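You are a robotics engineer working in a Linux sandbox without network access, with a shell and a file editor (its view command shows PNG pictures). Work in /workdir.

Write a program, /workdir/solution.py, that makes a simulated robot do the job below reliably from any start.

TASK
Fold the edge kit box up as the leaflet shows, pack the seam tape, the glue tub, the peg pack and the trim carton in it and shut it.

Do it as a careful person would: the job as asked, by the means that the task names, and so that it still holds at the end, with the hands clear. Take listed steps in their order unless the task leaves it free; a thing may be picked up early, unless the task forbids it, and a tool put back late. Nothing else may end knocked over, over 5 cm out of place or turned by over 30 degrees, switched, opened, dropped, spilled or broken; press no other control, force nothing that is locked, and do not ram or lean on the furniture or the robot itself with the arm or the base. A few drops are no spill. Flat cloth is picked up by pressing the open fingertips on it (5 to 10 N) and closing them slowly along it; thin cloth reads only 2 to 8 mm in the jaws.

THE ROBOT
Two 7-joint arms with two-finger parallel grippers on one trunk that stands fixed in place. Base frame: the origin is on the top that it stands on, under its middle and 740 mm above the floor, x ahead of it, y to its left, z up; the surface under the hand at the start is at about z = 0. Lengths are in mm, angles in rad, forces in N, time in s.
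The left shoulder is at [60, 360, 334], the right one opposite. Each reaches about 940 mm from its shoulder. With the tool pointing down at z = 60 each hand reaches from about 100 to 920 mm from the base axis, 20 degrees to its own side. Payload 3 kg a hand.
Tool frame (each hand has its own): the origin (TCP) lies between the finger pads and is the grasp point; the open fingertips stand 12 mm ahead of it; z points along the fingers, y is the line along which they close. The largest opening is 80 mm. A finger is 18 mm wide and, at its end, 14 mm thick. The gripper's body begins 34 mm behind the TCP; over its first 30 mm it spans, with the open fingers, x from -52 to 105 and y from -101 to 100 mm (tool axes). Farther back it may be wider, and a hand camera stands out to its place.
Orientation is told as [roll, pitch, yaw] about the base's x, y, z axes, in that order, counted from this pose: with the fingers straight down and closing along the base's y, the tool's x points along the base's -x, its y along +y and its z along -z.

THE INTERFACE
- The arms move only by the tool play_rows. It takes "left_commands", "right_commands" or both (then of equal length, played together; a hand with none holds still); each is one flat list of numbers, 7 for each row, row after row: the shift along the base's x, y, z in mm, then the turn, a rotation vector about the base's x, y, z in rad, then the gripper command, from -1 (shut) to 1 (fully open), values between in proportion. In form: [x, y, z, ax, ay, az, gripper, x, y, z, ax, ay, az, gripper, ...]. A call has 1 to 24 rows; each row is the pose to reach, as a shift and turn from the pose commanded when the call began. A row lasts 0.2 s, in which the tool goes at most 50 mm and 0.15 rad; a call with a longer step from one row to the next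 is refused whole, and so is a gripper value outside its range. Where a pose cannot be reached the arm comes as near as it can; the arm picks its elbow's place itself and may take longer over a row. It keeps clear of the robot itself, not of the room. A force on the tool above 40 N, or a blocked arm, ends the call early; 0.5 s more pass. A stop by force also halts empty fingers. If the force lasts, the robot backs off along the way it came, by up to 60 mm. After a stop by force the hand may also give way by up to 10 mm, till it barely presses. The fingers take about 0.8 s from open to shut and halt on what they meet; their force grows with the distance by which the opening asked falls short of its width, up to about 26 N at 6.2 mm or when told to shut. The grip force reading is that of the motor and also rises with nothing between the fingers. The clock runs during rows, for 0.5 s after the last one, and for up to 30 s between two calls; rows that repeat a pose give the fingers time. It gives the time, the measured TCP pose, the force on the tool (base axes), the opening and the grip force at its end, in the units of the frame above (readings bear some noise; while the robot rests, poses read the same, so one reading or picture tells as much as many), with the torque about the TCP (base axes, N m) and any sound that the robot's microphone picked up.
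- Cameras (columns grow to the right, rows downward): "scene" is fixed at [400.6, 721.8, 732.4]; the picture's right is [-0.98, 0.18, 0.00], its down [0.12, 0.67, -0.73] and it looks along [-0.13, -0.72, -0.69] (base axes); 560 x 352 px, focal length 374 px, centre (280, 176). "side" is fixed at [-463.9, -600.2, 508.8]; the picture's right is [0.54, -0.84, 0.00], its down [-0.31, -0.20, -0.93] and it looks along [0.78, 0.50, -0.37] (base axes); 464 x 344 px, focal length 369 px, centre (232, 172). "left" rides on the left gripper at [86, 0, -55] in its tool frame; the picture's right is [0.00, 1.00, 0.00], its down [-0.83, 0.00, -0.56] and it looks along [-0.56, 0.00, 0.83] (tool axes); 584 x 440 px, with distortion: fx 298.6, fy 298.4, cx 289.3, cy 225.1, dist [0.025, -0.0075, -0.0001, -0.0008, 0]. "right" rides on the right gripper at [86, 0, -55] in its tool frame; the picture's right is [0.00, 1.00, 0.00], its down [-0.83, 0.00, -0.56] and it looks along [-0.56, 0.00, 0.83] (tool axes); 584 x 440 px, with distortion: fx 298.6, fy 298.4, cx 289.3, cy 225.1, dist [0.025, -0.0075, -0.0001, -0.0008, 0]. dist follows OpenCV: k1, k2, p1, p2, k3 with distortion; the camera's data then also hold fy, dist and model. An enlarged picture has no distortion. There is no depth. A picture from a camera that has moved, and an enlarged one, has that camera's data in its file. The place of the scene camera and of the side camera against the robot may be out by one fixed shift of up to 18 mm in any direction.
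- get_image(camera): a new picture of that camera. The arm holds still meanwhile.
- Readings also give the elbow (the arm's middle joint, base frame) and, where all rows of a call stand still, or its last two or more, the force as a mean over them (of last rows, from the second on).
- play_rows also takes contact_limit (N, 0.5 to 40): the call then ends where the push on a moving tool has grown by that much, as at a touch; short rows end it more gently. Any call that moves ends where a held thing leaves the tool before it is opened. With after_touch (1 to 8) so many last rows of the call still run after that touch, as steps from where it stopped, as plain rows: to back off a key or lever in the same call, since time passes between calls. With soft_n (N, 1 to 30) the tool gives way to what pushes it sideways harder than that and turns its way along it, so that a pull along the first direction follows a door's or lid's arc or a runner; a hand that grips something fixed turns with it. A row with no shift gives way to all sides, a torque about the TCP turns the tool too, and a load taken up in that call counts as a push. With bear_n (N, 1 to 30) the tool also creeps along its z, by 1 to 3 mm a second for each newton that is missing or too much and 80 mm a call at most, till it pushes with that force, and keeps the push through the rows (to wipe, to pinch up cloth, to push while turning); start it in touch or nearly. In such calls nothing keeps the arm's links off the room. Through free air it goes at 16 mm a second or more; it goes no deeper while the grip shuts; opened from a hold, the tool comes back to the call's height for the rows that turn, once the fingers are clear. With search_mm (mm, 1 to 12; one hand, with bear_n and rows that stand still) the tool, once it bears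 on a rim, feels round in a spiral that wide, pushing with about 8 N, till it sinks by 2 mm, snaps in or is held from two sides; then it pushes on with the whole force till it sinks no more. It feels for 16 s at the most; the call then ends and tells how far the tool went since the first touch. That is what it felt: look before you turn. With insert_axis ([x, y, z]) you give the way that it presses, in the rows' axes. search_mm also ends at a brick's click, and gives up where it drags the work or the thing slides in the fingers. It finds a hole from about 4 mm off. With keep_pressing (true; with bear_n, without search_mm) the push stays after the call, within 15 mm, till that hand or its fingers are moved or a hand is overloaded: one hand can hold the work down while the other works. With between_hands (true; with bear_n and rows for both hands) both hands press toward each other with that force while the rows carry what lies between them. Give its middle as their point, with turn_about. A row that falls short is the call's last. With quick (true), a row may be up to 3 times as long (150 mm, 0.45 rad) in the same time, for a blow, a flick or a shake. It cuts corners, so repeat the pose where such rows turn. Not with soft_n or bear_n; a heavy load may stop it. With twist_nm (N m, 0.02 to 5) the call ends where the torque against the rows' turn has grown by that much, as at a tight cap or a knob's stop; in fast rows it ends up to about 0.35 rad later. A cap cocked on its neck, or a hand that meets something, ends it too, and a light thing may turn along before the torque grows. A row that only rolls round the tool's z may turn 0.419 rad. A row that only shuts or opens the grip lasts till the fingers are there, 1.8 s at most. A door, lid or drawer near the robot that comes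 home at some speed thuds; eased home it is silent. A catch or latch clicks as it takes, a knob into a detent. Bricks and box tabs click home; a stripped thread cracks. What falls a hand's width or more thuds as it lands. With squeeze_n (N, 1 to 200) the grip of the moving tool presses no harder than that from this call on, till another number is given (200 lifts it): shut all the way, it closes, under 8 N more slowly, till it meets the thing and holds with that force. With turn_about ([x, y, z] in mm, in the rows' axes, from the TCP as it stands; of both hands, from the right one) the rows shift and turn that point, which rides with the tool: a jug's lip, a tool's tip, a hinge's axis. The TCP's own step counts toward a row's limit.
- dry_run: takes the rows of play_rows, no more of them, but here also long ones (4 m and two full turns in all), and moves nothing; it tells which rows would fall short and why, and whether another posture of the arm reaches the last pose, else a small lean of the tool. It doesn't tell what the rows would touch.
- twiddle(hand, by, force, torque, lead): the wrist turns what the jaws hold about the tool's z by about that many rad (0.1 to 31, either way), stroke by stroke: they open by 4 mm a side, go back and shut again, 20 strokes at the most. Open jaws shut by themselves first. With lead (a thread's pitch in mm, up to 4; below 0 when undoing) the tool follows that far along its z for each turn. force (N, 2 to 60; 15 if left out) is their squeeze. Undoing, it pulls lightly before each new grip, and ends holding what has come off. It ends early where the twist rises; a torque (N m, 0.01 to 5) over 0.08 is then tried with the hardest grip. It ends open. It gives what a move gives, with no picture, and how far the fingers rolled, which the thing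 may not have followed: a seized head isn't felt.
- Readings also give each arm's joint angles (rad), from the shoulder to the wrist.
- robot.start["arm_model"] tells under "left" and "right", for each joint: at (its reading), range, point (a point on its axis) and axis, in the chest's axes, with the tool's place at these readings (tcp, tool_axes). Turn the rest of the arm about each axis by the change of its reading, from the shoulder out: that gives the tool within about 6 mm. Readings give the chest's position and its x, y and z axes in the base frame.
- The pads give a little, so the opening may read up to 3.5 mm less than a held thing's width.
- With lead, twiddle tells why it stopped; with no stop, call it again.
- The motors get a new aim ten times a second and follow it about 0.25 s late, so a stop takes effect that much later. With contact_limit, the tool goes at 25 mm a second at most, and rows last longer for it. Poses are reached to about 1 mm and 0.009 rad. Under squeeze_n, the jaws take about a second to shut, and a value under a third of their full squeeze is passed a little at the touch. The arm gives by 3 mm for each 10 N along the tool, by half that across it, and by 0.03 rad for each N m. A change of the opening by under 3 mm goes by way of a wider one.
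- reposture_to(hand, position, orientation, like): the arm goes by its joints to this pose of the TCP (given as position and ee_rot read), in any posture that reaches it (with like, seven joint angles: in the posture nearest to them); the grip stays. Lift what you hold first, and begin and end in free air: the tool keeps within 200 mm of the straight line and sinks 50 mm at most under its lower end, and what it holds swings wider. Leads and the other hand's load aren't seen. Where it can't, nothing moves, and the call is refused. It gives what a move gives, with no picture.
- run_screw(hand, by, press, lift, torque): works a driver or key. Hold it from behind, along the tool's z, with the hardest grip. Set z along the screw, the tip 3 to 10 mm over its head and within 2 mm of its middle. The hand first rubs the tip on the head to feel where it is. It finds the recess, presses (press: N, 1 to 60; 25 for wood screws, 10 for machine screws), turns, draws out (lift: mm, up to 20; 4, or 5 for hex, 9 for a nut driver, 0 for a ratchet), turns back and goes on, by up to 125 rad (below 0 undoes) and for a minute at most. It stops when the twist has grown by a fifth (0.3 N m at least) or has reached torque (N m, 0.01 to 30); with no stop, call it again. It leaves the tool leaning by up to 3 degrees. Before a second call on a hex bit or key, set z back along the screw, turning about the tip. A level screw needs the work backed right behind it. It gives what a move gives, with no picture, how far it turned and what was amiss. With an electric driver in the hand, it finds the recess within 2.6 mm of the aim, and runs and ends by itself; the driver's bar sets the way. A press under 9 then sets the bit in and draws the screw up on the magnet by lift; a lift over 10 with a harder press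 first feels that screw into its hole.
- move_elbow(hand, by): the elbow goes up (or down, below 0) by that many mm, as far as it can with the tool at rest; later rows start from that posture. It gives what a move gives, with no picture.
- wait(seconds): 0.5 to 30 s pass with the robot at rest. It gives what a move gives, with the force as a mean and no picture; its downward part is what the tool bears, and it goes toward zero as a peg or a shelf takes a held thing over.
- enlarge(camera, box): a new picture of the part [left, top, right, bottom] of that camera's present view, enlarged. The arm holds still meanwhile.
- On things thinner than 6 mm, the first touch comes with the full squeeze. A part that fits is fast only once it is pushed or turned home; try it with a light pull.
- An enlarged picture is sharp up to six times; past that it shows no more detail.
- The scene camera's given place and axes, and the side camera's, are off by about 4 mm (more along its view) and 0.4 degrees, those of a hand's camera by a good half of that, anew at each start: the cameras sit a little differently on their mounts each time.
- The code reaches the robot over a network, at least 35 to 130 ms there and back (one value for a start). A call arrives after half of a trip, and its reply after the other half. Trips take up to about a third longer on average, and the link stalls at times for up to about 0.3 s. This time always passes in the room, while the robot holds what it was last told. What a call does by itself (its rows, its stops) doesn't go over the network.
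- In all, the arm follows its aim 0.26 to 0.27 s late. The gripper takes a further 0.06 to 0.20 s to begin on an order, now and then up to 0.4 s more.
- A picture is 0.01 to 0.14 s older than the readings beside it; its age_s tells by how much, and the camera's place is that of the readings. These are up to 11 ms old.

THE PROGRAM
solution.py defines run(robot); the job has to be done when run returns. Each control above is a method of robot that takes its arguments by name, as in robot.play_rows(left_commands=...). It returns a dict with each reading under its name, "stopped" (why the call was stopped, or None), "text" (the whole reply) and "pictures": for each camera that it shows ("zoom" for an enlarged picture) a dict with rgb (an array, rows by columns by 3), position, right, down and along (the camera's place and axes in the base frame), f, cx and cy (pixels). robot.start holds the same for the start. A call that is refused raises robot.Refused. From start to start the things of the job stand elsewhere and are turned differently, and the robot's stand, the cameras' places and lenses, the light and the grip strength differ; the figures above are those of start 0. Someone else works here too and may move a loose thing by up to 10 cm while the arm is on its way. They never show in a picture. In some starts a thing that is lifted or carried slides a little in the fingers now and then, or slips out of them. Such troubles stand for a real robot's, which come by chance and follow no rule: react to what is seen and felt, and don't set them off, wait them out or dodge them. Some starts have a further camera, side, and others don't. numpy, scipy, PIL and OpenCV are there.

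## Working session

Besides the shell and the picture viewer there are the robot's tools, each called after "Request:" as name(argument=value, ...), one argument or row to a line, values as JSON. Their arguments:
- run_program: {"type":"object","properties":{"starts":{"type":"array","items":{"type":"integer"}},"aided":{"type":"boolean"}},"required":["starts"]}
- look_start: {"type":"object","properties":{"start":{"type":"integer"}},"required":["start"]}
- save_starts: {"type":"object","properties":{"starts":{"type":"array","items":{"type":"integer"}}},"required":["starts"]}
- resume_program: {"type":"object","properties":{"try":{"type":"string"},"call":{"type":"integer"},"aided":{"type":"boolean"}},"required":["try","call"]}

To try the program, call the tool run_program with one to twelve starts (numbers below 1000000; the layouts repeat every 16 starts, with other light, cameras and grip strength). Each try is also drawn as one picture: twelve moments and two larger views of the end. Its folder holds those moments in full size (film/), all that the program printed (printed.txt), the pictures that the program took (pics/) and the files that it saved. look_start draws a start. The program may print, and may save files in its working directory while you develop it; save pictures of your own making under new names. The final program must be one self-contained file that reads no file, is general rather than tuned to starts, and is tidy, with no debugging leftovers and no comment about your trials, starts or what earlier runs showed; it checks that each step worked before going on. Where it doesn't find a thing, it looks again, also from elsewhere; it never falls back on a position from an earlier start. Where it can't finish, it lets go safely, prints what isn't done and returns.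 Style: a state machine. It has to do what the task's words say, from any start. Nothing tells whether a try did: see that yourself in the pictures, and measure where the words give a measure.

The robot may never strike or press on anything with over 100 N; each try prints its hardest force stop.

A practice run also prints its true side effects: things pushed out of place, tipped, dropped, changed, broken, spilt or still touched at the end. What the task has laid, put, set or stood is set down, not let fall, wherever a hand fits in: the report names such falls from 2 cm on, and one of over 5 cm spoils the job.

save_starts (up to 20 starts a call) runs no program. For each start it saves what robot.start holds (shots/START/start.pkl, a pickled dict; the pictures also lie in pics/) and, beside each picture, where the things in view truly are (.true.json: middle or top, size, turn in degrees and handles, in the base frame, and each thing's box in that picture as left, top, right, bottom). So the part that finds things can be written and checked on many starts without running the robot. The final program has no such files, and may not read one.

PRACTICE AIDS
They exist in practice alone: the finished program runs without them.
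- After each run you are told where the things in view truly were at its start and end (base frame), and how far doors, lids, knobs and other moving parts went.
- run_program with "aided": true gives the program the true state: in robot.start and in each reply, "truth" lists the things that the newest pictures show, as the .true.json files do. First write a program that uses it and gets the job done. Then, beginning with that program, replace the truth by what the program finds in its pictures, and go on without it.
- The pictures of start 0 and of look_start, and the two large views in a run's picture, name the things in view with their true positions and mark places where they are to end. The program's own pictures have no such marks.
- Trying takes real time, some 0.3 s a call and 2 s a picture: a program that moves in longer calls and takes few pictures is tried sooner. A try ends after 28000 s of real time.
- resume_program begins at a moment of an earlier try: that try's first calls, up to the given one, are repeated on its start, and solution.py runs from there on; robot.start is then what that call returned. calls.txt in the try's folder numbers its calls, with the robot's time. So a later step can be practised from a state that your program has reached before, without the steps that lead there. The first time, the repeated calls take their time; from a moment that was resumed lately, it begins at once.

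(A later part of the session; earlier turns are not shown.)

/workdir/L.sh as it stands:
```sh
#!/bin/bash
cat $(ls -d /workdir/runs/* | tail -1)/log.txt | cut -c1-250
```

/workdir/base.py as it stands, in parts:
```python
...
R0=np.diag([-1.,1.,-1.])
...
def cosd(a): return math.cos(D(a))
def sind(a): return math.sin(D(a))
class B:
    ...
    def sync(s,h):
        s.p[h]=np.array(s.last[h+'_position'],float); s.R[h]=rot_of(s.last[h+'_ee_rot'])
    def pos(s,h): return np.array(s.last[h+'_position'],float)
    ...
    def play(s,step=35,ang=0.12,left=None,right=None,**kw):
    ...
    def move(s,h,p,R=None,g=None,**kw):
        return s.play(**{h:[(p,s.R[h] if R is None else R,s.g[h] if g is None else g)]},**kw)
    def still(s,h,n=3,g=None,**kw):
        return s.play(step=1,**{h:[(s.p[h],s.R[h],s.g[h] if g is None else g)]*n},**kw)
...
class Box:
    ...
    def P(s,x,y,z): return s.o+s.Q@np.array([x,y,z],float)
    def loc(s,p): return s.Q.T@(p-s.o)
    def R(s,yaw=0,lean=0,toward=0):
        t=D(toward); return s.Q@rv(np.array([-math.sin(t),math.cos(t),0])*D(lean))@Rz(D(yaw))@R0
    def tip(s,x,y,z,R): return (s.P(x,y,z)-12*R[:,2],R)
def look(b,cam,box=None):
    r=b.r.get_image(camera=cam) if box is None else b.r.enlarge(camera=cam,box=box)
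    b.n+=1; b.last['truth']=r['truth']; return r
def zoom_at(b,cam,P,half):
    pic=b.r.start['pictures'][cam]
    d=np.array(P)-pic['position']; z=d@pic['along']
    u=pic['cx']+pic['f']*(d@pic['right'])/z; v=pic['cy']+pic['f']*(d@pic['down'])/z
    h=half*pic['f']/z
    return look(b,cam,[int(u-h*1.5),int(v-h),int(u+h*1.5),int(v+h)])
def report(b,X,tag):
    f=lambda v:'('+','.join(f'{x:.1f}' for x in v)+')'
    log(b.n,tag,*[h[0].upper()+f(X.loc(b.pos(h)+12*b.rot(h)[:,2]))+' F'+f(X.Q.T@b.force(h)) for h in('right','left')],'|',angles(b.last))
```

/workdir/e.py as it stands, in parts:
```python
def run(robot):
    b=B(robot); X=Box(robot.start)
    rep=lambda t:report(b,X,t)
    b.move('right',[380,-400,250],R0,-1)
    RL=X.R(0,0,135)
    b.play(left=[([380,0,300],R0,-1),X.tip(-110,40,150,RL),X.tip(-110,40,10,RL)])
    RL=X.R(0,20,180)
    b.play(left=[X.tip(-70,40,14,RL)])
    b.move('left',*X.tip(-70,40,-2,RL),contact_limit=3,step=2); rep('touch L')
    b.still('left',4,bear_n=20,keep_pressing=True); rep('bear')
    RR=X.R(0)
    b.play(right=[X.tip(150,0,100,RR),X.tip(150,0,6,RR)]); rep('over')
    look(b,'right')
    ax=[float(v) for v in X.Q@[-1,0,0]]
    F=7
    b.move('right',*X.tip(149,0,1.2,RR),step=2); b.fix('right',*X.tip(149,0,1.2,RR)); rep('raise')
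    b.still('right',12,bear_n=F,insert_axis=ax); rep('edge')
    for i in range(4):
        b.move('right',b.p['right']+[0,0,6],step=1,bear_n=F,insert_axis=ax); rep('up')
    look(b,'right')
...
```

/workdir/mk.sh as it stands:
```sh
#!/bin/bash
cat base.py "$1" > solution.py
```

Request:
run_program(
  starts=[1],
  aided=true,
)

```text
start 1: the program ran to its end; ended at 131 s after 50 calls; force stops 1, the hardest at 40 N; side effects: edge box is still touched; picture: runs/012_start1/film.png
truly, at the start (base frame, mm): edge kit box middle [246.0, -175.0, 2.0], turned 19.0 degrees; seam tape middle [248.0, -511.0, 10.0], turned 173.0 degrees; edge kit box inside top [245.0, -173.0, 3.0], turned 19.0 degrees; glue tub middle [141.0, -576.0, 12.0], turned -8.0 degrees; peg pack middle [412.0, -487.0, 11.0], turned 135.0 degrees; trim carton middle [255.0, -629.0, 10.0], turned 100.0 degrees; box leaflet middle [570.0, -217.0, 133.0], turned -91.0 degrees; edge kit box right back ear middle [316.0, -39.0, 2.0], turned to 0.0 degrees (shut 90.0, open 0.0); edge kit box inner wall middle [299.0, -328.0, 2.0], turned to 0.0 degrees (shut 90.0, open 0.0); edge kit box right side middle [351.0, -138.0, 2.0], turned to 0.0 degrees (shut 90.0, open 0.0); edge kit box wall top middle [290.0, -302.0, 2.0], turned to -0.0 degrees (shut 90.0, open 0.0); edge kit box right front ear middle [386.0, -240.0, 2.0], turned to -0.0 degrees (shut 90.0, open 0.0); edge kit box right lid wing middle [272.0, 57.0, 2.0], turned to 0.0 degrees (shut 90.0, open 0.0); edge kit box front wall middle [280.0, -275.0, 2.0], turned to -0.0 degrees (shut 90.0, open 0.0); edge kit box left front ear middle [176.0, -313.0, 2.0], turned to -0.0 degrees (shut 90.0, open 0.0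); edge kit box back wall middle [211.0, -75.0, 2.0], turned to -0.0 degrees (shut 90.0, open 0.0)
truly, at the end (base frame, mm): edge kit box middle [246.0, -177.0, 2.0], turned 19.0 degrees; seam tape middle [248.0, -511.0, 10.0], turned 173.0 degrees; edge kit box inside top [245.0, -175.0, 3.0], turned 19.0 degrees; glue tub middle [141.0, -576.0, 12.0], turned -8.0 degrees; peg pack middle [412.0, -487.0, 11.0], turned 135.0 degrees; trim carton middle [255.0, -629.0, 10.0], turned 100.0 degrees; edge kit box right side middle [351.0, -141.0, 2.0], turned to 0.2 degrees (shut 90.0, open 0.0); edge kit box left side middle [140.0, -212.0, 2.0], turned to 1.2 degrees (shut 90.0, open 0.0); edge kit box left back ear middle [107.0, -112.0, 2.0], turned to 0.3 degrees (shut 90.0, open 0.0); edge kit box back wall middle [211.0, -76.0, 2.0], turned to 0.0 degrees (shut 90.0, open 0.0); edge kit box right back ear middle [317.0, -41.0, 2.0], turned to 0.0 degrees (shut 90.0, open 0.0); edge kit box right front ear middle [385.0, -242.0, 2.0], turned to -0.0 degrees (shut 90.0, open 0.0); edge kit box left front ear middle [175.0, -314.0, 2.0], turned to -0.0 degrees (shut 90.0, open 0.0); edge kit box front wall middle [280.0, -277.0, 2.0], turned to -0.0 degrees (shut 90.0, open 0.0); edge kit box left lid wing middle [82.0, -10.0, 2.0], turned to 0.1 degrees (shut 90.0, open 0.0); edge kit box lid middle [179.0, 20.0, 2.0], turned to -0.0 degrees (shut 90.0, open 0.0)
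truly, parts that move: edge kit box right back ear turns from 90 (shut) to 0 (open) degrees: 0 at the start, 0 to 0 on the way, 0 at the end; edge kit box inner wall turns from 90 (shut) to 0 (open) degrees: 0 at the start, 0 to 0 on the way, 0 at the end; edge kit box right side turns from 90 (shut) to 0 (open) degrees: 0 at the start, 0 to 6.1 on the way, 0.2 at the end; edge kit box wall top turns from 90 (shut) to 0 (open) degrees: -0 at the start, -0 to -0 on the way, -0 at the end; edge kit box right front ear turns from 90 (shut) to 0 (open) degrees: -0 at the start, -0 to -0 on the way, -0 at the end; edge kit box right lid wing turns from 90 (shut) to 0 (open) degrees: 0 at the start, 0 to 0 on the way, 0 at the end; edge kit box front wall turns from 90 (shut) to 0 (open) degrees: -0 at the start, -0 to 0.1 on the way, -0 at the end; edge kit box left front ear turns from 90 (shut) to 0 (open) degrees: -0 at the start, -0 to -0 on the way, -0 at the end
```

```bash
cd /workdir; ./L.sh
```

```text
4 touch L R(53.8,-257.0,237.9) F(0.2,1.1,-0.2) L(-70.2,39.9,6.1) F(-0.3,0.2,0.9) |  | box 246,-175 19
5 bear R(53.8,-257.0,238.0) F(0.4,-0.0,0.0) L(-70.2,39.7,5.7) F(-2.3,5.6,17.8) |  | box 246,-175 19
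6 over R(149.3,-1.4,6.0) F(-0.4,-0.2,0.7) L(-70.1,39.5,5.7) F(-1.9,6.1,21.1) |  | box 246,-175 19
10 raise R(148.9,-0.1,1.1) F(-0.2,0.7,-0.3) L(-70.0,39.4,5.7) F(-2.6,5.9,21.2) |  | box 246,-175 19
11 edge R(143.8,-0.5,1.8) F(5.7,-1.0,-0.1) L(-70.0,39.3,5.7) F(-2.5,6.0,20.7) | Rside=1 | box 246,-176 19
12 up R(143.7,-0.5,7.2) F(6.4,-0.7,-1.7) L(-70.1,39.2,6.1) F(-2.6,5.6,21.0) | Lside=1 Rside=4 | box 246,-176 19 t1
13 up R(142.8,-0.5,13.0) F(6.7,-0.9,-0.8) L(-70.3,39.0,6.2) F(-2.8,5.3,21.1) | Lside=2 Rside=5 backwall=1 | box 246,-176 19 t2
14 up R(142.0,-0.7,19.0) F(7.3,-0.1,-0.5) L(-70.6,38.9,6.4) F(-3.3,5.1,22.2) | Lside=3 Rside=6 backwall=1 | box 245,-177 19 t3
   NOTE ['stopped in row 3 (left hand): the force on the tool passed its limit at 40 N (the readings are from after the stop); the commanded pose is now the measured one']
15 up R(141.2,-0.5,20.1) F(-0.6,-0.2,0.4) L(-70.6,39.1,6.4) F(-0.3,0.2,0.2) | Lside=1 | box 245,-176 19
18 in R(135.4,0.1,19.6) F(-0.2,0.2,0.1) L(-70.5,38.9,6.4) F(-0.2,0.3,1.4) | Lside=1 | box 246,-177 19
20 down R(135.2,0.0,4.1) F(0.0,0.0,0.1) L(-70.5,38.9,6.4) F(-0.0,0.3,1.7) | Lside=1 | box 246,-177 19
22 x124 R(124.1,-0.2,4.6) F(-0.0,-0.3,-0.0) L(-70.5,38.8,6.4) F(-0.0,0.2,1.2) | Lside=1 | box 246,-177 19
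23   back R(140.5,0.2,4.1) F(-0.8,0.7,0.9) L(-70.5,38.8,6.4) F(-0.6,0.5,0.9) | Lside=1 | box 246,-177 19
25 x116 R(116.3,-0.0,4.3) F(-0.1,0.1,0.1) L(-70.5,38.8,6.4) F(-0.2,0.2,1.6) | Lside=1 | box 246,-177 19
26   back R(140.2,0.5,4.1) F(0.1,-0.1,-0.5) L(-70.5,38.8,6.4) F(0.6,0.8,1.6) | Lside=1 | box 246,-177 19
28 x108 R(108.3,-0.3,4.6) F(0.0,-0.1,0.0) L(-70.5,38.8,6.4) F(0.0,0.1,1.2) | Lside=1 | box 246,-177 19
29   back R(139.6,0.4,4.1) F(-0.2,-0.2,-0.4) L(-70.5,38.8,6.4) F(-0.4,0.3,2.0) | Lside=1 | box 246,-177 19
31 x100 R(99.7,0.4,4.4) F(0.0,0.1,0.1) L(-70.5,38.8,6.4) F(-0.0,0.3,1.3) | Lside=1 | box 246,-177 19
32   back R(140.1,0.7,4.7) F(-0.5,0.6,0.4) L(-70.5,38.8,6.4) F(-0.6,0.5,1.5) | Lside=1 | box 246,-177 19
36 a90 R(97.4,0.9,36.2) F(-0.1,-0.0,-0.1) L(-70.5,38.8,6.4) F(0.1,0.4,1.4) | Lside=1 | box 246,-177 19
37   back R(129.2,-0.0,29.1) F(0.2,0.2,-1.0) L(-70.5,38.8,6.4) F(-0.5,-0.3,1.5) | Lside=1 | box 246,-177 19
39 a105 R(88.2,0.0,35.0) F(0.0,0.0,0.0) L(-70.5,38.8,6.4) F(-0.2,0.1,1.1) | Lside=1 | box 246,-177 19
40   back R(129.8,0.3,31.0) F(0.1,-0.4,0.0) L(-70.5,38.8,6.4) F(-0.1,-0.5,1.5) | Lside=1 | box 246,-177 19
43 a120 R(79.3,0.7,31.6) F(0.1,0.0,0.1) L(-70.5,38.8,6.4) F(-0.1,0.1,1.3) | Lside=1 | box 246,-177 19
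44   back R(130.0,-0.2,30.2) F(0.1,-0.1,0.0) L(-70.5,38.8,6.4) F(-0.9,0.5,1.1) | Lside=1 | box 246,-177 19
47 a135 R(71.6,0.3,26.8) F(0.1,-0.1,-0.1) L(-70.5,38.8,6.4) F(-0.2,0.1,1.2) | Lside=1 | box 246,-177 19
48   back R(129.5,0.7,29.3) F(-0.3,0.7,0.6) L(-70.5,38.8,6.4) F(-1.0,0.1,2.1) | Lside=1 | box 246,-177 19
48 waited R(129.5,0.8,29.4) F(0.0,0.1,-0.1) L(-70.5,38.8,6.4) F(0.1,0.2,1.4) | Lside=1 | box 246,-177 19
```

```bash
cd /workdir; python3 - <<'EOF'
s=open('e.py').read()
s=s.replace("""    RL=X.R(0,0,135)
    b.play(left=[([380,0,300],R0,-1),X.tip(-110,40,150,RL),X.tip(-110,40,10,RL)])
    RL=X.R(0,20,180)
    b.play(left=[X.tip(-70,40,14,RL)])
    b.move('left',*X.tip(-70,40,-2,RL),contact_limit=3,step=2); rep('touch L')""","""    RL=X.R(0,25,160)
    b.play(left=[([380,0,300],R0,-1),X.tip(0,65,150,RL),X.tip(0,65,16,RL)])
    b.move('left',*X.tip(0,65,-2,RL),contact_limit=3,step=2); rep('touch L')""")
s=s.replace(",0,100,RR",",-60,100,RR")
import re
s=re.sub(r",0,([^,()]+(?:\([a-z]\))?),RR\)",r",-60,\1,RR)",s)
open('e.py','w').write(s)
EOF
grep -n "tip" e.py; ./mk.sh e.py
```

```text
6:    b.play(left=[([380,0,300],R0,-1),X.tip(0,65,150,RL),X.tip(0,65,16,RL)])
7:    b.move('left',*X.tip(0,65,-2,RL),contact_limit=3,step=2); rep('touch L')
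10:    b.play(right=[X.tip(150,-60,100,RR),X.tip(150,-60,6,RR)]); rep('over')
14:    b.move('right',*X.tip(149,-60,1.2,RR),step=2); b.fix('right',*X.tip(149,-60,1.2,RR)); rep('raise')
20:    b.move('right',*X.tip(q[0]-6,-60,q[2]-12,RR),step=1);b.still('right',5); rep('in')
21:    b.move('right',*X.tip(q[0]-6,-60,5,RR),step=2);b.still('right',5); rep('down')
23:        b.move('right',*X.tip(x,-60,5,RR),step=2); b.still('right',8); rep(f'x{x}')
24:        b.move('right',*X.tip(140,-60,5,RR),step=5); rep(f'  back')
25:    b.move('right',*X.tip(105,-60,5,RR),step=5)
26:    b.move('right',*X.tip(105,-60,35,RR),step=5)
28:        b.move('right',*X.tip(86.5+10.5+35*cosd(a),-60,1.5+35*sind(a),RR),step=2); b.still('right',8); rep(f'a{a}')
29:        b.move('right',*X.tip(130,-60,30,RR),step=5); rep(f'  back')
```

Request:
run_program(
  starts=[1],
  aided=true,
)

```text
start 1: the program ran to its end; ended at 133 s after 49 calls; force stops 0; side effects: edge box is still touched; picture: runs/013_start1/film.png
truly, at the start (base frame, mm): edge kit box middle [246.0, -175.0, 2.0], turned 19.0 degrees; seam tape middle [248.0, -511.0, 10.0], turned 173.0 degrees; edge kit box inside top [245.0, -173.0, 3.0], turned 19.0 degrees; glue tub middle [141.0, -576.0, 12.0], turned -8.0 degrees; peg pack middle [412.0, -487.0, 11.0], turned 135.0 degrees; trim carton middle [255.0, -629.0, 10.0], turned 100.0 degrees; box leaflet middle [570.0, -217.0, 133.0], turned -91.0 degrees; edge kit box right back ear middle [316.0, -39.0, 2.0], turned to 0.0 degrees (shut 90.0, open 0.0); edge kit box inner wall middle [299.0, -328.0, 2.0], turned to 0.0 degrees (shut 90.0, open 0.0); edge kit box right side middle [351.0, -138.0, 2.0], turned to 0.0 degrees (shut 90.0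, open 0.0); edge kit box wall top middle [290.0, -302.0, 2.0], turned to -0.0 degrees (shut 90.0, open 0.0); edge kit box right front ear middle [386.0, -240.0, 2.0], turned to -0.0 degrees (shut 90.0, open 0.0); edge kit box right lid wing middle [272.0, 57.0, 2.0], turned to 0.0 degrees (shut 90.0, open 0.0); edge kit box front wall middle [280.0, -275.0, 2.0], turned to -0.0 degrees (shut 90.0, open 0.0); edge kit box left front ear middle [176.0, -313.0, 2.0], turned to -0.0 degrees (shut 90.0, open 0.0); edge kit box back wall middle [211.0, -75.0, 2.0], turned to -0.0 degrees (shut 90.0, open 0.0)
truly, at the end (base frame, mm): edge kit box middle [247.0, -178.0, 2.0], turned 18.0 degrees; seam tape middle [248.0, -511.0, 10.0], turned 173.0 degrees; edge kit box inside top [246.0, -177.0, 3.0], turned 18.0 degrees; glue tub middle [141.0, -576.0, 12.0], turned -8.0 degrees; peg pack middle [412.0, -487.0, 11.0], turned 135.0 degrees; trim carton middle [255.0, -629.0, 10.0], turned 100.0 degrees; edge kit box back wall middle [214.0, -77.0, 2.0], turned to 0.2 degrees (shut 90.0, open 0.0); edge kit box right side middle [353.0, -144.0, 2.0], turned to 0.3 degrees (shut 90.0, open 0.0); edge kit box right front ear middle [385.0, -247.0, 2.0], turned to -0.0 degrees (shut 90.0, open 0.0); edge kit box left back ear middle [109.0, -111.0, 2.0], turned to 0.1 degrees (shut 90.0, open 0.0); edge kit box right back ear middle [320.0, -44.0, 2.0], turned to 0.1 degrees (shut 90.0, open 0.0); edge kit box left side middle [141.0, -212.0, 2.0], turned to 0.1 degrees (shut 90.0, open 0.0); edge kit box lid middle [183.0, 19.0, 2.0], turned to -0.2 degrees (shut 90.0, open 0.0); edge kit box front wall middle [279.0, -279.0, 2.0], turned to -0.0 degrees (shut 90.0, open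 0.0); edge kit box wall top middle [288.0, -306.0, 2.0], turned to -0.0 degrees (shut 90.0, open 0.0); edge kit box left lid wing middle [86.0, -9.0, 2.0], turned to -0.0 degrees (shut 90.0, open 0.0)
truly, parts that move: edge kit box right back ear turns from 90 (shut) to 0 (open) degrees: 0 at the start, 0 to 0.1 on the way, 0.1 at the end; edge kit box inner wall turns from 90 (shut) to 0 (open) degrees: 0 at the start, 0 to 0 on the way, 0 at the end; edge kit box right side turns from 90 (shut) to 0 (open) degrees: 0 at the start, 0 to 6.4 on the way, 0.3 at the end; edge kit box wall top turns from 90 (shut) to 0 (open) degrees: -0 at the start, -0 to -0 on the way, -0 at the end; edge kit box right front ear turns from 90 (shut) to 0 (open) degrees: -0 at the start, -0 to -0 on the way, -0 at the end; edge kit box right lid wing turns from 90 (shut) to 0 (open) degrees: 0 at the start, 0 to 0 on the way, 0 at the end; edge kit box front wall turns from 90 (shut) to 0 (open) degrees: -0 at the start, -0 to -0 on the way, -0 at the end; edge kit box left front ear turns from 90 (shut) to 0 (open) degrees: -0 at the start, -0 to -0 on the way, -0 at the end
```

```bash
cd /workdir; ./L.sh
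```

```text
3 touch L R(53.9,-257.2,237.9) F(-0.1,-0.6,0.0) L(-0.3,64.9,8.4) F(0.3,0.1,1.7) |  | box 246,-175 19
4 bear R(53.9,-257.2,238.0) F(0.0,0.2,0.0) L(0.7,64.1,6.7) F(-3.5,5.2,14.9) |  | box 247,-175 19
5 over R(149.6,-60.2,5.9) F(-1.1,1.1,-1.0) L(1.3,63.3,6.6) F(-2.6,4.9,19.8) |  | box 247,-176 19
9 raise R(148.3,-59.1,1.8) F(-0.4,-0.1,-0.1) L(1.3,63.3,6.6) F(-2.3,4.9,20.3) |  | box 247,-176 19
10 edge R(143.2,-59.9,2.7) F(4.8,-1.0,0.2) L(0.8,62.5,6.6) F(-2.9,2.7,19.4) |  | box 246,-177 18
11 up R(141.7,-60.1,8.4) F(6.2,-1.5,0.0) L(0.5,62.3,6.6) F(-3.0,1.1,19.1) | Rside=6 | box 246,-178 18
12 up R(133.3,-58.9,13.2) F(-0.3,-0.4,0.2) L(0.3,62.1,6.6) F(-3.6,2.1,17.8) |  | box 246,-178 18
13 up R(118.0,-59.1,19.2) F(0.8,-0.5,-0.5) L(0.5,62.2,6.6) F(-3.8,0.7,18.3) |  | box 246,-178 18
14 up R(103.7,-59.6,25.3) F(0.6,0.5,0.5) L(0.5,62.2,6.6) F(-3.3,0.6,19.1) |  | box 246,-178 18
17 in R(98.5,-59.5,25.1) F(0.1,-0.0,-0.2) L(0.5,62.0,6.6) F(-3.8,1.5,18.8) |  | box 246,-178 18
19 down R(97.9,-60.1,5.8) F(-0.0,0.1,-0.2) L(0.5,62.0,6.6) F(-3.7,1.6,18.6) |  | box 246,-178 18
21 x124 R(124.9,-60.0,5.0) F(-0.2,-0.1,-0.1) L(0.6,62.0,6.6) F(-3.6,1.3,18.6) |  | box 246,-178 18
22   back R(140.2,-59.7,5.2) F(-0.3,0.2,-0.5) L(0.6,62.0,6.6) F(-3.8,0.6,18.9) |  | box 246,-178 18
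24 x116 R(116.4,-60.3,5.3) F(-0.1,-0.0,0.2) L(0.7,62.0,6.6) F(-3.6,1.4,18.7) |  | box 246,-178 18
25   back R(140.7,-60.0,5.2) F(0.4,0.9,0.8) L(0.7,62.0,6.6) F(-3.3,1.8,18.3) |  | box 246,-178 18
27 x108 R(108.1,-60.0,5.6) F(0.0,-0.1,0.2) L(0.8,62.0,6.6) F(-3.5,1.1,18.7) |  | box 246,-178 18
28   back R(140.4,-59.4,5.3) F(-0.1,-0.1,-0.2) L(0.9,61.9,6.6) F(-3.8,0.6,18.9) |  | box 246,-178 18
30 x100 R(99.7,-59.3,4.9) F(0.0,-0.2,0.0) L(1.0,61.9,6.6) F(-3.7,1.6,18.9) |  | box 246,-178 18
31   back R(140.0,-59.9,4.6) F(-0.6,-0.5,0.4) L(1.0,61.9,6.6) F(-3.4,1.6,19.4) |  | box 246,-178 18
35 a90 R(97.4,-60.3,36.3) F(0.0,-0.1,0.1) L(1.1,61.9,6.6) F(-3.7,1.5,19.0) |  | box 246,-178 18
36   back R(130.3,-60.3,29.4) F(0.0,0.3,-1.4) L(1.1,61.9,6.6) F(-4.0,1.7,19.3) |  | box 246,-178 18
38 a105 R(88.3,-59.4,34.9) F(-0.0,-0.1,-0.1) L(1.3,61.8,6.7) F(-3.7,1.4,19.0) |  | box 246,-178 18
39   back R(129.0,-59.5,29.6) F(0.4,0.1,0.2) L(1.4,61.8,6.7) F(-3.8,2.4,18.2) |  | box 246,-178 18
42 a120 R(79.7,-59.0,31.8) F(0.0,0.1,0.1) L(1.5,61.7,6.7) F(-3.6,1.6,18.8) |  | box 246,-178 18
43   back R(129.3,-59.7,29.8) F(-0.7,0.9,-0.7) L(1.6,61.7,6.7) F(-3.1,1.8,19.0) |  | box 246,-178 18
46 a135 R(72.9,-59.7,25.5) F(0.2,0.0,0.1) L(1.7,61.6,6.7) F(-3.8,1.4,19.0) |  | box 247,-178 18
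47   back R(130.5,-59.7,30.6) F(0.1,-0.0,0.0) L(1.7,61.6,6.7) F(-2.8,1.8,19.6) |  | box 247,-178 18
47 waited R(130.5,-59.7,30.7) F(-0.0,-0.0,0.0) L(1.9,61.5,6.6) F(-3.2,1.3,18.9) |  | box 247,-178 18
```

```bash
cd /workdir
cat > e.py <<'EOF'
def run(robot):
    b=B(robot); X=Box(robot.start)
    rep=lambda t:report(b,X,t)
    b.move('right',[380,-400,250],R0,-1)
    RL=X.R(0,25,160)
    b.play(left=[([380,0,300],R0,-1),X.tip(0,65,150,RL),X.tip(0,65,16,RL)])
    b.move('left',*X.tip(0,65,-2,RL),contact_limit=3,step=2); rep('touch L')
    b.still('left',4,bear_n=20,keep_pressing=True); rep('bear')
    RR=X.R(0); y=-60
    b.play(right=[X.tip(150,y,100,RR),X.tip(150,y,5,RR)]); rep('over')
    look(b,'right')
    ax=[float(v) for v in X.Q@[-1,0,0]]
    F=8
    b.move('right',*X.tip(149,y,-3,RR),step=1,contact_limit=2); rep('table')
    b.still('right',10,bear_n=F,insert_axis=ax); rep('edge')
    p0=b.p['right'].copy(); L=49
    arc=lambda a,dr=0:(p0+X.Q@[(L-dr)*cosd(a)-L,0,(L-dr)*sind(a)],RR)
    b.play(right=[arc(5),arc(10),arc(15)],step=3); b.still('right'); rep('15')
    b.play(right=[arc(20),arc(25),arc(30)],step=3); b.still('right'); rep('30')
    b.play(right=[arc(35),arc(40),arc(45,1)],step=3); b.still('right'); rep('45')
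    b.play(right=[arc(50,3),arc(55,6),arc(60,10)],step=3); b.still('right'); rep('60')
    look(b,'right')
    q=X.loc(b.pos('right'))
    b.move('right',*X.tip(q[0],y,5,RR),step=3);b.still('right',5); rep('down')
    for x in (124,130,136,145):
        b.move('right',*X.tip(x,y,5,RR),step=2); b.still('right',8); rep(f'x{x}')
    for x in (130,122,112,104,97):
        b.move('right',*X.tip(x,y,6,RR),step=3); b.still('right',8); rep(f'x{x}')
    b.move('right',*X.tip(140,y,6,RR),step=5); rep(f'  back')
    b.move('right',*X.tip(105,y,6,RR),step=5)
    b.move('right',*X.tip(105,y,35,RR),step=5)
    for a in (105,120,135):
        b.move('right',*X.tip(86.5+10.5+35*cosd(a),y,1.5+35*sind(a),RR),step=2); b.still('right',8); rep(f'a{a}')
        b.move('right',*X.tip(130,y,30,RR),step=5); rep(f'  back')
    b.last=robot.wait(seconds=20); rep('waited')
    zoom_at(b,'scene',X.P(100,0,0),100)
EOF
./mk.sh e.py
```

```text
(no output)
```

Request:
run_program(
  starts=[1],
  aided=true,
)

```text
start 1: the program ran to its end; ended at 128 s after 53 calls; force stops 0; side effects: edge box is still touched; picture: runs/014_start1/film.png
truly, at the start (base frame, mm): edge kit box middle [246.0, -175.0, 2.0], turned 19.0 degrees; seam tape middle [248.0, -511.0, 10.0], turned 173.0 degrees; edge kit box inside top [245.0, -173.0, 3.0], turned 19.0 degrees; glue tub middle [141.0, -576.0, 12.0], turned -8.0 degrees; peg pack middle [412.0, -487.0, 11.0], turned 135.0 degrees; trim carton middle [255.0, -629.0, 10.0], turned 100.0 degrees; box leaflet middle [570.0, -217.0, 133.0], turned -91.0 degrees; edge kit box right back ear middle [316.0, -39.0, 2.0], turned to 0.0 degrees (shut 90.0, open 0.0); edge kit box inner wall middle [299.0, -328.0, 2.0], turned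 to 0.0 degrees (shut 90.0, open 0.0); edge kit box right side middle [351.0, -138.0, 2.0], turned to 0.0 degrees (shut 90.0, open 0.0); edge kit box wall top middle [290.0, -302.0, 2.0], turned to -0.0 degrees (shut 90.0, open 0.0); edge kit box right front ear middle [386.0, -240.0, 2.0], turned to -0.0 degrees (shut 90.0, open 0.0); edge kit box right lid wing middle [272.0, 57.0, 2.0], turned to 0.0 degrees (shut 90.0, open 0.0); edge kit box front wall middle [280.0, -275.0, 2.0], turned to -0.0 degrees (shut 90.0, open 0.0); edge kit box left front ear middle [176.0, -313.0, 2.0], turned to -0.0 degrees (shut 90.0, open 0.0); edge kit box back wall middle [211.0, -75.0, 2.0], turned to -0.0 degrees (shut 90.0, open 0.0)
truly, at the end (base frame, mm): edge kit box middle [247.0, -178.0, 2.0], turned 18.0 degrees; seam tape middle [248.0, -511.0, 10.0], turned 173.0 degrees; edge kit box inside top [247.0, -177.0, 3.0], turned 18.0 degrees; glue tub middle [141.0, -576.0, 12.0], turned -8.0 degrees; peg pack middle [412.0, -487.0, 11.0], turned 135.0 degrees; trim carton middle [255.0, -629.0, 10.0], turned 100.0 degrees; edge kit box back wall middle [214.0, -77.0, 2.0], turned to 0.2 degrees (shut 90.0, open 0.0); edge kit box right front ear middle [386.0, -247.0, 2.0], turned to -0.0 degrees (shut 90.0, open 0.0); edge kit box right side middle [353.0, -144.0, 2.0], turned to 0.1 degrees (shut 90.0, open 0.0); edge kit box left back ear middle [109.0, -112.0, 2.0], turned to 1.0 degrees (shut 90.0, open 0.0); edge kit box right back ear middle [320.0, -44.0, 2.0], turned to 0.4 degrees (shut 90.0, open 0.0); edge kit box left side middle [141.0, -213.0, 2.0], turned to 0.1 degrees (shut 90.0, open 0.0); edge kit box lid middle [183.0, 19.0, 2.0], turned to -0.2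 degrees (shut 90.0, open 0.0); edge kit box front wall middle [280.0, -280.0, 2.0], turned to -0.0 degrees (shut 90.0, open 0.0); edge kit box wall top middle [288.0, -306.0, 2.0], turned to -0.0 degrees (shut 90.0, open 0.0); edge kit box inner wall middle [297.0, -332.0, 2.0], turned to -0.0 degrees (shut 90.0, open 0.0)
truly, parts that move: edge kit box right back ear turns from 90 (shut) to 0 (open) degrees: 0 at the start, 0 to 0.4 on the way, 0.4 at the end; edge kit box inner wall turns from 90 (shut) to 0 (open) degrees: 0 at the start, 0 to 0 on the way, -0 at the end; edge kit box right side turns from 90 (shut) to 0 (open) degrees: 0 at the start, 0 to 1.1 on the way, 0.1 at the end; edge kit box wall top turns from 90 (shut) to 0 (open) degrees: -0 at the start, -0 to -0 on the way, -0 at the end; edge kit box right front ear turns from 90 (shut) to 0 (open) degrees: -0 at the start, -0 to -0 on the way, -0 at the end; edge kit box right lid wing turns from 90 (shut) to 0 (open) degrees: 0 at the start, 0 to 0 on the way, 0 at the end; edge kit box front wall turns from 90 (shut) to 0 (open) degrees: -0 at the start, -0 to -0 on the way, -0 at the end; edge kit box left front ear turns from 90 (shut) to 0 (open) degrees: -0 at the start, -0 to -0 on the way, -0 at the end
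```

```bash
cd /workdir; ./L.sh
```

```text
3 touch L R(53.9,-257.2,237.9) F(0.4,0.1,0.6) L(-0.4,64.8,8.4) F(-0.1,-0.4,1.9) |  | box 246,-175 19
4 bear R(53.9,-257.2,238.0) F(-0.2,0.0,0.1) L(0.8,63.8,6.5) F(-3.8,4.2,14.5) |  | box 247,-176 19
5 over R(149.3,-60.0,4.6) F(1.0,0.3,-0.1) L(1.4,63.1,6.6) F(-3.3,4.2,19.7) |  | box 248,-176 19
7 table R(149.9,-61.0,0.5) F(0.0,0.0,-0.6) L(1.5,63.1,6.6) F(-2.1,3.7,19.2) |  | box 248,-176 19
8 edge R(143.8,-60.9,1.5) F(5.5,-2.2,-0.0) L(1.1,62.4,6.7) F(-2.8,3.6,19.6) | Rside=1 | box 247,-177 19
10 15 R(138.5,-60.8,13.0) F(0.2,0.1,-0.1) L(0.8,61.7,6.5) F(-3.3,1.4,18.5) | Lbackear=1 | box 246,-178 18
12 30 R(134.4,-60.1,24.6) F(-0.2,0.1,0.1) L(0.8,61.7,6.5) F(-3.7,1.2,19.1) | Lbackear=1 | box 246,-178 18
14 45 R(125.7,-61.9,34.7) F(-0.2,-0.0,-0.1) L(0.8,61.7,6.5) F(-3.4,1.3,18.9) | Lbackear=1 | box 246,-178 18
16 60 R(111.2,-60.6,33.8) F(0.2,-0.4,0.2) L(0.9,61.6,6.5) F(-3.3,1.1,19.0) | Lbackear=1 | box 246,-178 18
19 down R(108.1,-60.0,4.0) F(0.1,-0.2,-0.1) L(0.9,61.6,6.5) F(-3.3,0.7,18.8) | Lbackear=1 | box 246,-178 18
21 x124 R(120.6,-59.7,3.8) F(-0.1,0.2,-0.1) L(1.0,61.6,6.5) F(-3.3,1.1,18.9) | Lbackear=1 | box 246,-178 18
23 x130 R(126.5,-59.5,3.7) F(-0.2,-0.2,-0.2) L(1.1,61.6,6.5) F(-3.5,1.4,18.5) | Lbackear=1 | box 246,-178 18
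25 x136 R(133.1,-59.4,4.0) F(0.2,-0.1,0.1) L(1.1,61.6,6.5) F(-3.7,1.3,18.9) | Lbackear=1 | box 246,-178 18
27 x145 R(142.9,-60.2,3.8) F(-0.2,0.3,0.2) L(1.2,61.5,6.5) F(-3.6,1.7,18.9) | Lbackear=1 | box 246,-178 18
29 x130 R(126.5,-60.5,4.5) F(-0.1,-0.1,0.0) L(1.2,61.5,6.5) F(-3.5,1.5,19.2) | Lbackear=1 | box 246,-178 18
31 x122 R(118.6,-60.7,4.8) F(0.1,0.1,-0.2) L(1.1,61.6,6.6) F(-3.4,1.3,19.0) | Lbackear=1 | box 246,-178 18
33 x112 R(108.5,-59.7,3.9) F(0.1,0.2,-0.0) L(1.1,61.6,6.6) F(-3.3,1.3,18.9) | Lbackear=1 | box 246,-178 18
35 x104 R(100.8,-60.1,4.1) F(0.1,-0.0,0.1) L(1.2,61.5,6.6) F(-3.3,1.1,18.9) | Lbackear=1 | box 247,-178 18
37 x97 R(93.9,-60.3,4.0) F(0.0,0.0,0.1) L(1.2,61.5,6.6) F(-3.2,1.1,19.0) | Lbackear=1 | box 247,-178 18
38   back R(137.1,-61.0,5.1) F(-0.0,-0.7,-0.2) L(1.3,61.5,6.6) F(-4.2,3.0,18.9) | Lbackear=1 | box 247,-178 18
42 a105 R(85.3,-60.5,33.5) F(-0.0,-0.1,0.1) L(1.4,61.5,6.6) F(-3.5,1.3,18.8) | Lbackear=1 | box 247,-178 18
43   back R(126.9,-60.3,28.6) F(-0.8,-0.1,1.3) L(1.4,61.5,6.6) F(-3.3,-0.0,18.5) | Lbackear=1 | box 247,-178 18
46 a120 R(76.1,-59.9,31.3) F(0.0,-0.0,-0.0) L(1.6,61.4,6.6) F(-3.4,2.2,21.7) | Lbackear=1 | box 247,-178 18
47   back R(126.1,-60.5,29.2) F(-0.3,-0.6,0.0) L(1.6,61.4,6.6) F(-3.2,2.1,22.1) | Lbackear=1 | box 247,-178 18
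50 a135 R(68.4,-60.3,25.0) F(-0.1,0.1,0.0) L(1.8,61.3,6.6) F(-3.0,1.8,21.6) | Lbackear=1 | box 247,-178 18
51   back R(126.8,-60.8,28.8) F(-0.1,0.0,0.1) L(1.8,61.3,6.6) F(-2.8,1.4,21.3) | Lbackear=1 | box 247,-178 18
51 waited R(126.8,-60.8,28.9) F(0.0,0.1,0.1) L(2.0,61.2,6.6) F(-2.6,1.5,21.6) | Lbackear=1 | box 247,-178 18
```

```bash
cd /workdir; cat >> base.py <<'EOF'
def ang(b,name):
    for x in b.last.get('truth') or []:
        if x['name']=='edge kit box '+name: return x['now']
    return float('nan')
EOF
cat > e.py <<'EOF'
def run(robot):
    b=B(robot); X=Box(robot.start)
    rep=lambda t:report(b,X,t)
    b.move('right',[380,-400,250],R0,-1)
    RL=X.R(0,25,160)
    b.play(left=[([380,0,300],R0,-1),X.tip(0,65,150,RL),X.tip(0,65,16,RL)])
    b.move('left',*X.tip(0,65,-2,RL),contact_limit=3,step=2); rep('touch L')
    b.still('left',4,bear_n=25,keep_pressing=True); rep('bear')
    RR=X.R(0); y=-50
    b.play(right=[X.tip(150,y,100,RR),X.tip(150,y,5,RR)]); rep('over')
    look(b,'right')
    ax=[float(v) for v in X.Q@[-1,0,0]]
    def trial(F,step,mode,lean=0):
        RR=X.R(0,lean,0)
        b.move('right',*X.tip(150,y,10,RR),step=10); b.sync('right')
        b.move('right',*X.tip(149,y,-3,RR),step=1,contact_limit=2)
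        b.still('right',14,bear_n=F,insert_axis=ax); rep(f'--- F{F} step{step} {mode} lean{lean}')
        p0=b.p['right'].copy(); L=49
        arc=lambda a,dr=0:(p0+X.Q@[(L-dr)*cosd(a)-L,0,(L-dr)*sind(a)],RR)
        for a in (6,12):
            if mode=='pos': b.play(right=[arc(a)],step=step)
            else: b.move('right',b.p['right']+[0,0,5],step=step,bear_n=F,insert_axis=ax)
            rep(f'{a}')
            if ang(b,'right side')<a/3: break
        b.move('right',b.p['right']+X.Q@[18,0,0],step=5)
    trial(8,1,'pos'); trial(8,1,'bear'); trial(8,3,'bear'); trial(12,3,'pos'); trial(8,1,'pos',-10); trial(8,1,'pos',3)
EOF
./mk.sh e.py
```

```text
(no output)
```

Request:
run_program(
  starts=[1],
  aided=true,
)

```text
start 1: the program ran to its end; ended at 83 s after 38 calls; force stops 3, the hardest at 40 N; side effects: edge box is still touched; picture: runs/015_start1/film.png
truly, at the start (base frame, mm): edge kit box middle [246.0, -175.0, 2.0], turned 19.0 degrees; seam tape middle [248.0, -511.0, 10.0], turned 173.0 degrees; edge kit box inside top [245.0, -173.0, 3.0], turned 19.0 degrees; glue tub middle [141.0, -576.0, 12.0], turned -8.0 degrees; peg pack middle [412.0, -487.0, 11.0], turned 135.0 degrees; trim carton middle [255.0, -629.0, 10.0], turned 100.0 degrees; box leaflet middle [570.0, -217.0, 133.0], turned -91.0 degrees; edge kit box right back ear middle [316.0, -39.0, 2.0], turned to 0.0 degrees (shut 90.0, open 0.0); edge kit box inner wall middle [299.0, -328.0, 2.0], turned to 0.0 degrees (shut 90.0, open 0.0); edge kit box right side middle [351.0, -138.0, 2.0], turned to 0.0 degrees (shut 90.0, open 0.0); edge kit box wall top middle [290.0, -302.0, 2.0], turned to -0.0 degrees (shut 90.0, open 0.0); edge kit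 box right front ear middle [386.0, -240.0, 2.0], turned to -0.0 degrees (shut 90.0, open 0.0); edge kit box right lid wing middle [272.0, 57.0, 2.0], turned to 0.0 degrees (shut 90.0, open 0.0); edge kit box front wall middle [280.0, -275.0, 2.0], turned to -0.0 degrees (shut 90.0, open 0.0); edge kit box left front ear middle [176.0, -313.0, 2.0], turned to -0.0 degrees (shut 90.0, open 0.0); edge kit box back wall middle [211.0, -75.0, 2.0], turned to -0.0 degrees (shut 90.0, open 0.0)
truly, at the end (base frame, mm): edge kit box middle [199.0, -172.0, 2.0], turned 6.0 degrees; seam tape middle [248.0, -511.0, 10.0], turned 173.0 degrees; edge kit box inside top [199.0, -171.0, 3.0], turned 6.0 degrees; glue tub middle [141.0, -576.0, 12.0], turned -8.0 degrees; peg pack middle [412.0, -487.0, 11.0], turned 135.0 degrees; trim carton middle [255.0, -629.0, 10.0], turned 100.0 degrees; edge kit box back wall middle [187.0, -67.0, 2.0], turned to 0.0 degrees (shut 90.0, open 0.0); edge kit box right side middle [309.0, -160.0, 2.0], turned to 0.8 degrees (shut 90.0, open 0.0); edge kit box right back ear middle [297.0, -55.0, 2.0], turned to 1.1 degrees (shut 90.0, open 0.0); edge kit box right front ear middle [321.0, -266.0, 2.0], turned to 0.0 degrees (shut 90.0, open 0.0); edge kit box left back ear middle [76.0, -80.0, 2.0], turned to 1.2 degrees (shut 90.0, open 0.0); edge kit box left side middle [88.0, -185.0, 2.0], turned to 0.1 degrees (shut 90.0, open 0.0); edge kit box lid middle [175.0, 34.0, 2.0], turned to -0.0 degrees (shut 90.0, open 0.0); edge kit box front wall middle [211.0, -278.0, 2.0], turned to 0.1 degrees (shut 90.0, open 0.0); edge kit box right lid wing middle [275.0, 48.0, 2.0], turned to 0.0 degrees (shut 90.0, open 0.0); box leaflet middle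 [570.0, -217.0, 133.0], turned -91.0 degrees
truly, parts that move: edge kit box right back ear turns from 90 (shut) to 0 (open) degrees: 0 at the start, 0 to 2.8 on the way, 1.1 at the end; edge kit box inner wall turns from 90 (shut) to 0 (open) degrees: 0 at the start, 0 to 0 on the way, 0 at the end; edge kit box right side turns from 90 (shut) to 0 (open) degrees: 0 at the start, 0 to 4.5 on the way, 0.8 at the end; edge kit box wall top turns from 90 (shut) to 0 (open) degrees: -0 at the start, -0 to -0 on the way, -0 at the end; edge kit box right front ear turns from 90 (shut) to 0 (open) degrees: -0 at the start, -0 to -0 on the way, 0 at the end; edge kit box right lid wing turns from 90 (shut) to 0 (open) degrees: 0 at the start, 0 to 0 on the way, 0 at the end; edge kit box front wall turns from 90 (shut) to 0 (open) degrees: -0 at the start, -0 to 0.1 on the way, 0.1 at the end; edge kit box left front ear turns from 90 (shut) to 0 (open) degrees: -0 at the start, -0 to -0 on the way, -0 at the end
```

```bash
cd /workdir; ./L.sh | sed 's/ L(.*) | / | /'
```

```text
3 touch L R(53.9,-257.2,237.9) F(-0.1,-0.6,0.0) |  | box 246,-175 19
4 bear R(53.9,-257.3,238.0) F(0.0,0.2,0.0) |  | box 247,-176 19
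5 over R(149.1,-50.6,5.3) F(1.4,-0.0,0.1) |  | box 248,-177 19
   NOTE ['stopped in row 12 (right hand): the force on the tool passed its limit at 40 N (the readings are from after the stop); the commanded pose is now the measured one']
9 --- F8 step1 pos lean0 R(137.3,-51.1,0.6) F(4.1,-3.0,0.1) |  | box 241,-176 17
10 6 R(136.6,-51.4,5.4) F(4.3,-1.5,-0.1) | Lbackear=1 Rbackear=1 Rside=3 backwall=1 | box 240,-177 17 t1
11 12 R(136.1,-50.7,10.1) F(3.7,-1.0,-0.7) | Lbackear=3 Rbackear=2 Rside=4 backwall=3 | box 240,-177 17 t3
15 --- F8 step1 bear lean0 R(126.0,-50.3,0.6) F(1.7,-1.2,0.1) | Lbackear=1 Rbackear=1 Rside=1 | box 230,-176 14
16 6 R(119.7,-50.0,4.9) F(2.9,-3.0,-1.7) | Lbackear=1 Rbackear=1 Rside=2 backwall=1 | box 225,-175 13 t1
17 12 R(114.7,-50.0,10.5) F(3.1,-2.2,-2.1) | Lbackear=3 Rbackear=3 Rside=4 backwall=3 | box 220,-174 12 t3
   NOTE ['stopped in row 12 (right hand): the force on the tool passed its limit at 40 N (the readings are from after the stop); the commanded pose is now the measured one']
21 --- F8 step3 bear lean0 R(111.4,-49.5,0.6) F(0.3,-0.2,0.2) | Lbackear=1 Rbackear=1 Rside=1 | box 217,-174 11
22 6 R(105.9,-49.1,5.2) F(-0.5,-0.2,0.9) | Lbackear=1 Rbackear=1 Rside=1 | box 212,-173 9
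26 --- F12 step3 pos lean0 R(92.8,-50.8,0.9) F(0.2,-0.3,0.3) | Lbackear=1 Rbackear=1 | box 200,-172 7
27 6 R(91.6,-51.2,5.3) F(-0.5,0.3,-0.5) | Lbackear=1 Rbackear=1 Rside=1 | box 199,-172 7
31 --- F8 step1 pos lean-10 R(111.6,-49.8,2.2) F(0.1,-0.1,0.3) | Lbackear=1 Rbackear=1 Rside=1 | box 199,-172 7
32 6 R(111.6,-49.5,7.2) F(0.1,0.1,0.1) | Lbackear=1 Rbackear=1 Rside=1 | box 199,-172 7
   NOTE ['stopped in row 11 (right hand): the force on the tool passed its limit at 40 N (the readings are from after the stop); the commanded pose is now the measured one']
36 --- F8 step1 pos lean3 R(111.3,-50.5,1.1) F(-0.0,-0.1,0.2) | Lbackear=1 Rbackear=1 Rside=1 | box 199,-172 6
37 6 R(111.1,-50.7,5.6) F(-0.3,0.2,-0.5) | Lbackear=1 Rbackear=1 Rside=1 | box 199,-172 6
```

```bash
cd /workdir
python3 - <<'EOF'
s=open('e.py').read()
s=s.replace("""        b.still('right',14,bear_n=F,insert_axis=ax); rep""","""        b.move('right',b.p['right']+[0,0,0.7],step=0.5)
        b.move('right',b.p['right']+X.Q@[-14,0,0],step=1,contact_limit=3)
        b.still('right',10,bear_n=F,insert_axis=ax); rep""")
s=s.replace("X.tip(150,y,10,RR)","X.tip(149,y,6,RR)").replace("X.tip(149,y,-3,RR)","X.tip(148,y,-3,RR)")
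s=s.replace("trial(8,1,'pos'); trial(8,1,'bear'); trial(8,3,'bear'); trial(12,3,'pos'); trial(8,1,'pos',-10); trial(8,1,'pos',3)","trial(8,1,'pos'); trial(8,1,'bear'); trial(8,2,'bear'); trial(8,2,'pos'); trial(8,1,'pos',-10); trial(8,1,'pos',3)")
open('e.py','w').write(s)
EOF
./mk.sh e.py
```

```text
(no output)
```

Request:
run_program(
  starts=[1],
  aided=true,
)

```text
start 1: the program ran to its end; ended at 100 s after 54 calls; force stops 0; side effects: edge box is still touched; picture: runs/016_start1/film.png
truly, at the start (base frame, mm): edge kit box middle [246.0, -175.0, 2.0], turned 19.0 degrees; seam tape middle [248.0, -511.0, 10.0], turned 173.0 degrees; edge kit box inside top [245.0, -173.0, 3.0], turned 19.0 degrees; glue tub middle [141.0, -576.0, 12.0], turned -8.0 degrees; peg pack middle [412.0, -487.0, 11.0], turned 135.0 degrees; trim carton middle [255.0, -629.0, 10.0], turned 100.0 degrees; box leaflet middle [570.0, -217.0, 133.0], turned -91.0 degrees; edge kit box right back ear middle [316.0, -39.0, 2.0], turned to 0.0 degrees (shut 90.0, open 0.0); edge kit box inner wall middle [299.0, -328.0, 2.0], turned to 0.0 degrees (shut 90.0, open 0.0); edge kit box right side middle [351.0, -138.0, 2.0], turned to 0.0 degrees (shut 90.0, open 0.0); edge kit box wall top middle [290.0, -302.0, 2.0], turned to -0.0 degrees (shut 90.0, open 0.0); edge kit box right front ear middle [386.0, -240.0, 2.0], turned to -0.0 degrees (shut 90.0, open 0.0); edge kit box right lid wing middle [272.0, 57.0, 2.0], turned to 0.0 degrees (shut 90.0, open 0.0); edge kit box front wall middle [280.0, -275.0, 2.0], turned to -0.0 degrees (shut 90.0, open 0.0); edge kit box left front ear middle [176.0, -313.0, 2.0], turned to -0.0 degrees (shut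 90.0, open 0.0); edge kit box back wall middle [211.0, -75.0, 2.0], turned to -0.0 degrees (shut 90.0, open 0.0)
truly, at the end (base frame, mm): edge kit box middle [244.0, -181.0, 2.0], turned 16.0 degrees; seam tape middle [248.0, -511.0, 10.0], turned 173.0 degrees; edge kit box inside top [243.0, -179.0, 3.0], turned 16.0 degrees; glue tub middle [141.0, -576.0, 12.0], turned -8.0 degrees; peg pack middle [412.0, -487.0, 11.0], turned 135.0 degrees; trim carton middle [255.0, -629.0, 10.0], turned 100.0 degrees; edge kit box back wall middle [214.0, -78.0, 2.0], turned to 0.2 degrees (shut 90.0, open 0.0); edge kit box right side middle [350.0, -150.0, 2.0], turned to 0.1 degrees (shut 90.0, open 0.0); edge kit box right front ear middle [380.0, -253.0, 2.0], turned to -0.0 degrees (shut 90.0, open 0.0); edge kit box left back ear middle [108.0, -109.0, 2.0], turned to 0.1 degrees (shut 90.0, open 0.0); edge kit box right back ear middle [321.0, -49.0, 2.0], turned to 0.1 degrees (shut 90.0, open 0.0); edge kit box left side middle [137.0, -211.0, 2.0], turned to 0.1 degrees (shut 90.0, open 0.0); edge kit box lid middle [187.0, 19.0, 2.0], turned to -0.3 degrees (shut 90.0, open 0.0); box leaflet middle [570.0, -217.0, 133.0], turned -91.0 degrees; edge kit box front wall middle [273.0, -283.0, 2.0], turned to -0.0 degrees (shut 90.0, open 0.0); edge kit box left lid wing middle [89.0, -6.0, 2.0], turned to 0.0 degrees (shut 90.0, open 0.0)
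truly, parts that move: edge kit box right back ear turns from 90 (shut) to 0 (open) degrees: 0 at the start, 0 to 0.1 on the way, 0.1 at the end; edge kit box inner wall turns from 90 (shut) to 0 (open) degrees: 0 at the start, 0 to 0 on the way, 0 at the end; edge kit box right side turns from 90 (shut) to 0 (open) degrees: 0 at the start, 0 to 12.1 on the way, 0.1 at the end; edge kit box wall top turns from 90 (shut) to 0 (open) degrees: -0 at the start, -0 to -0 on the way, -0 at the end; edge kit box right front ear turns from 90 (shut) to 0 (open) degrees: -0 at the start, -0 to -0 on the way, -0 at the end; edge kit box right lid wing turns from 90 (shut) to 0 (open) degrees: 0 at the start, 0 to 0 on the way, -0 at the end; edge kit box front wall turns from 90 (shut) to 0 (open) degrees: -0 at the start, -0 to -0 on the way, -0 at the end; edge kit box left front ear turns from 90 (shut) to 0 (open) degrees: -0 at the start, -0 to -0 on the way, -0 at the end
```

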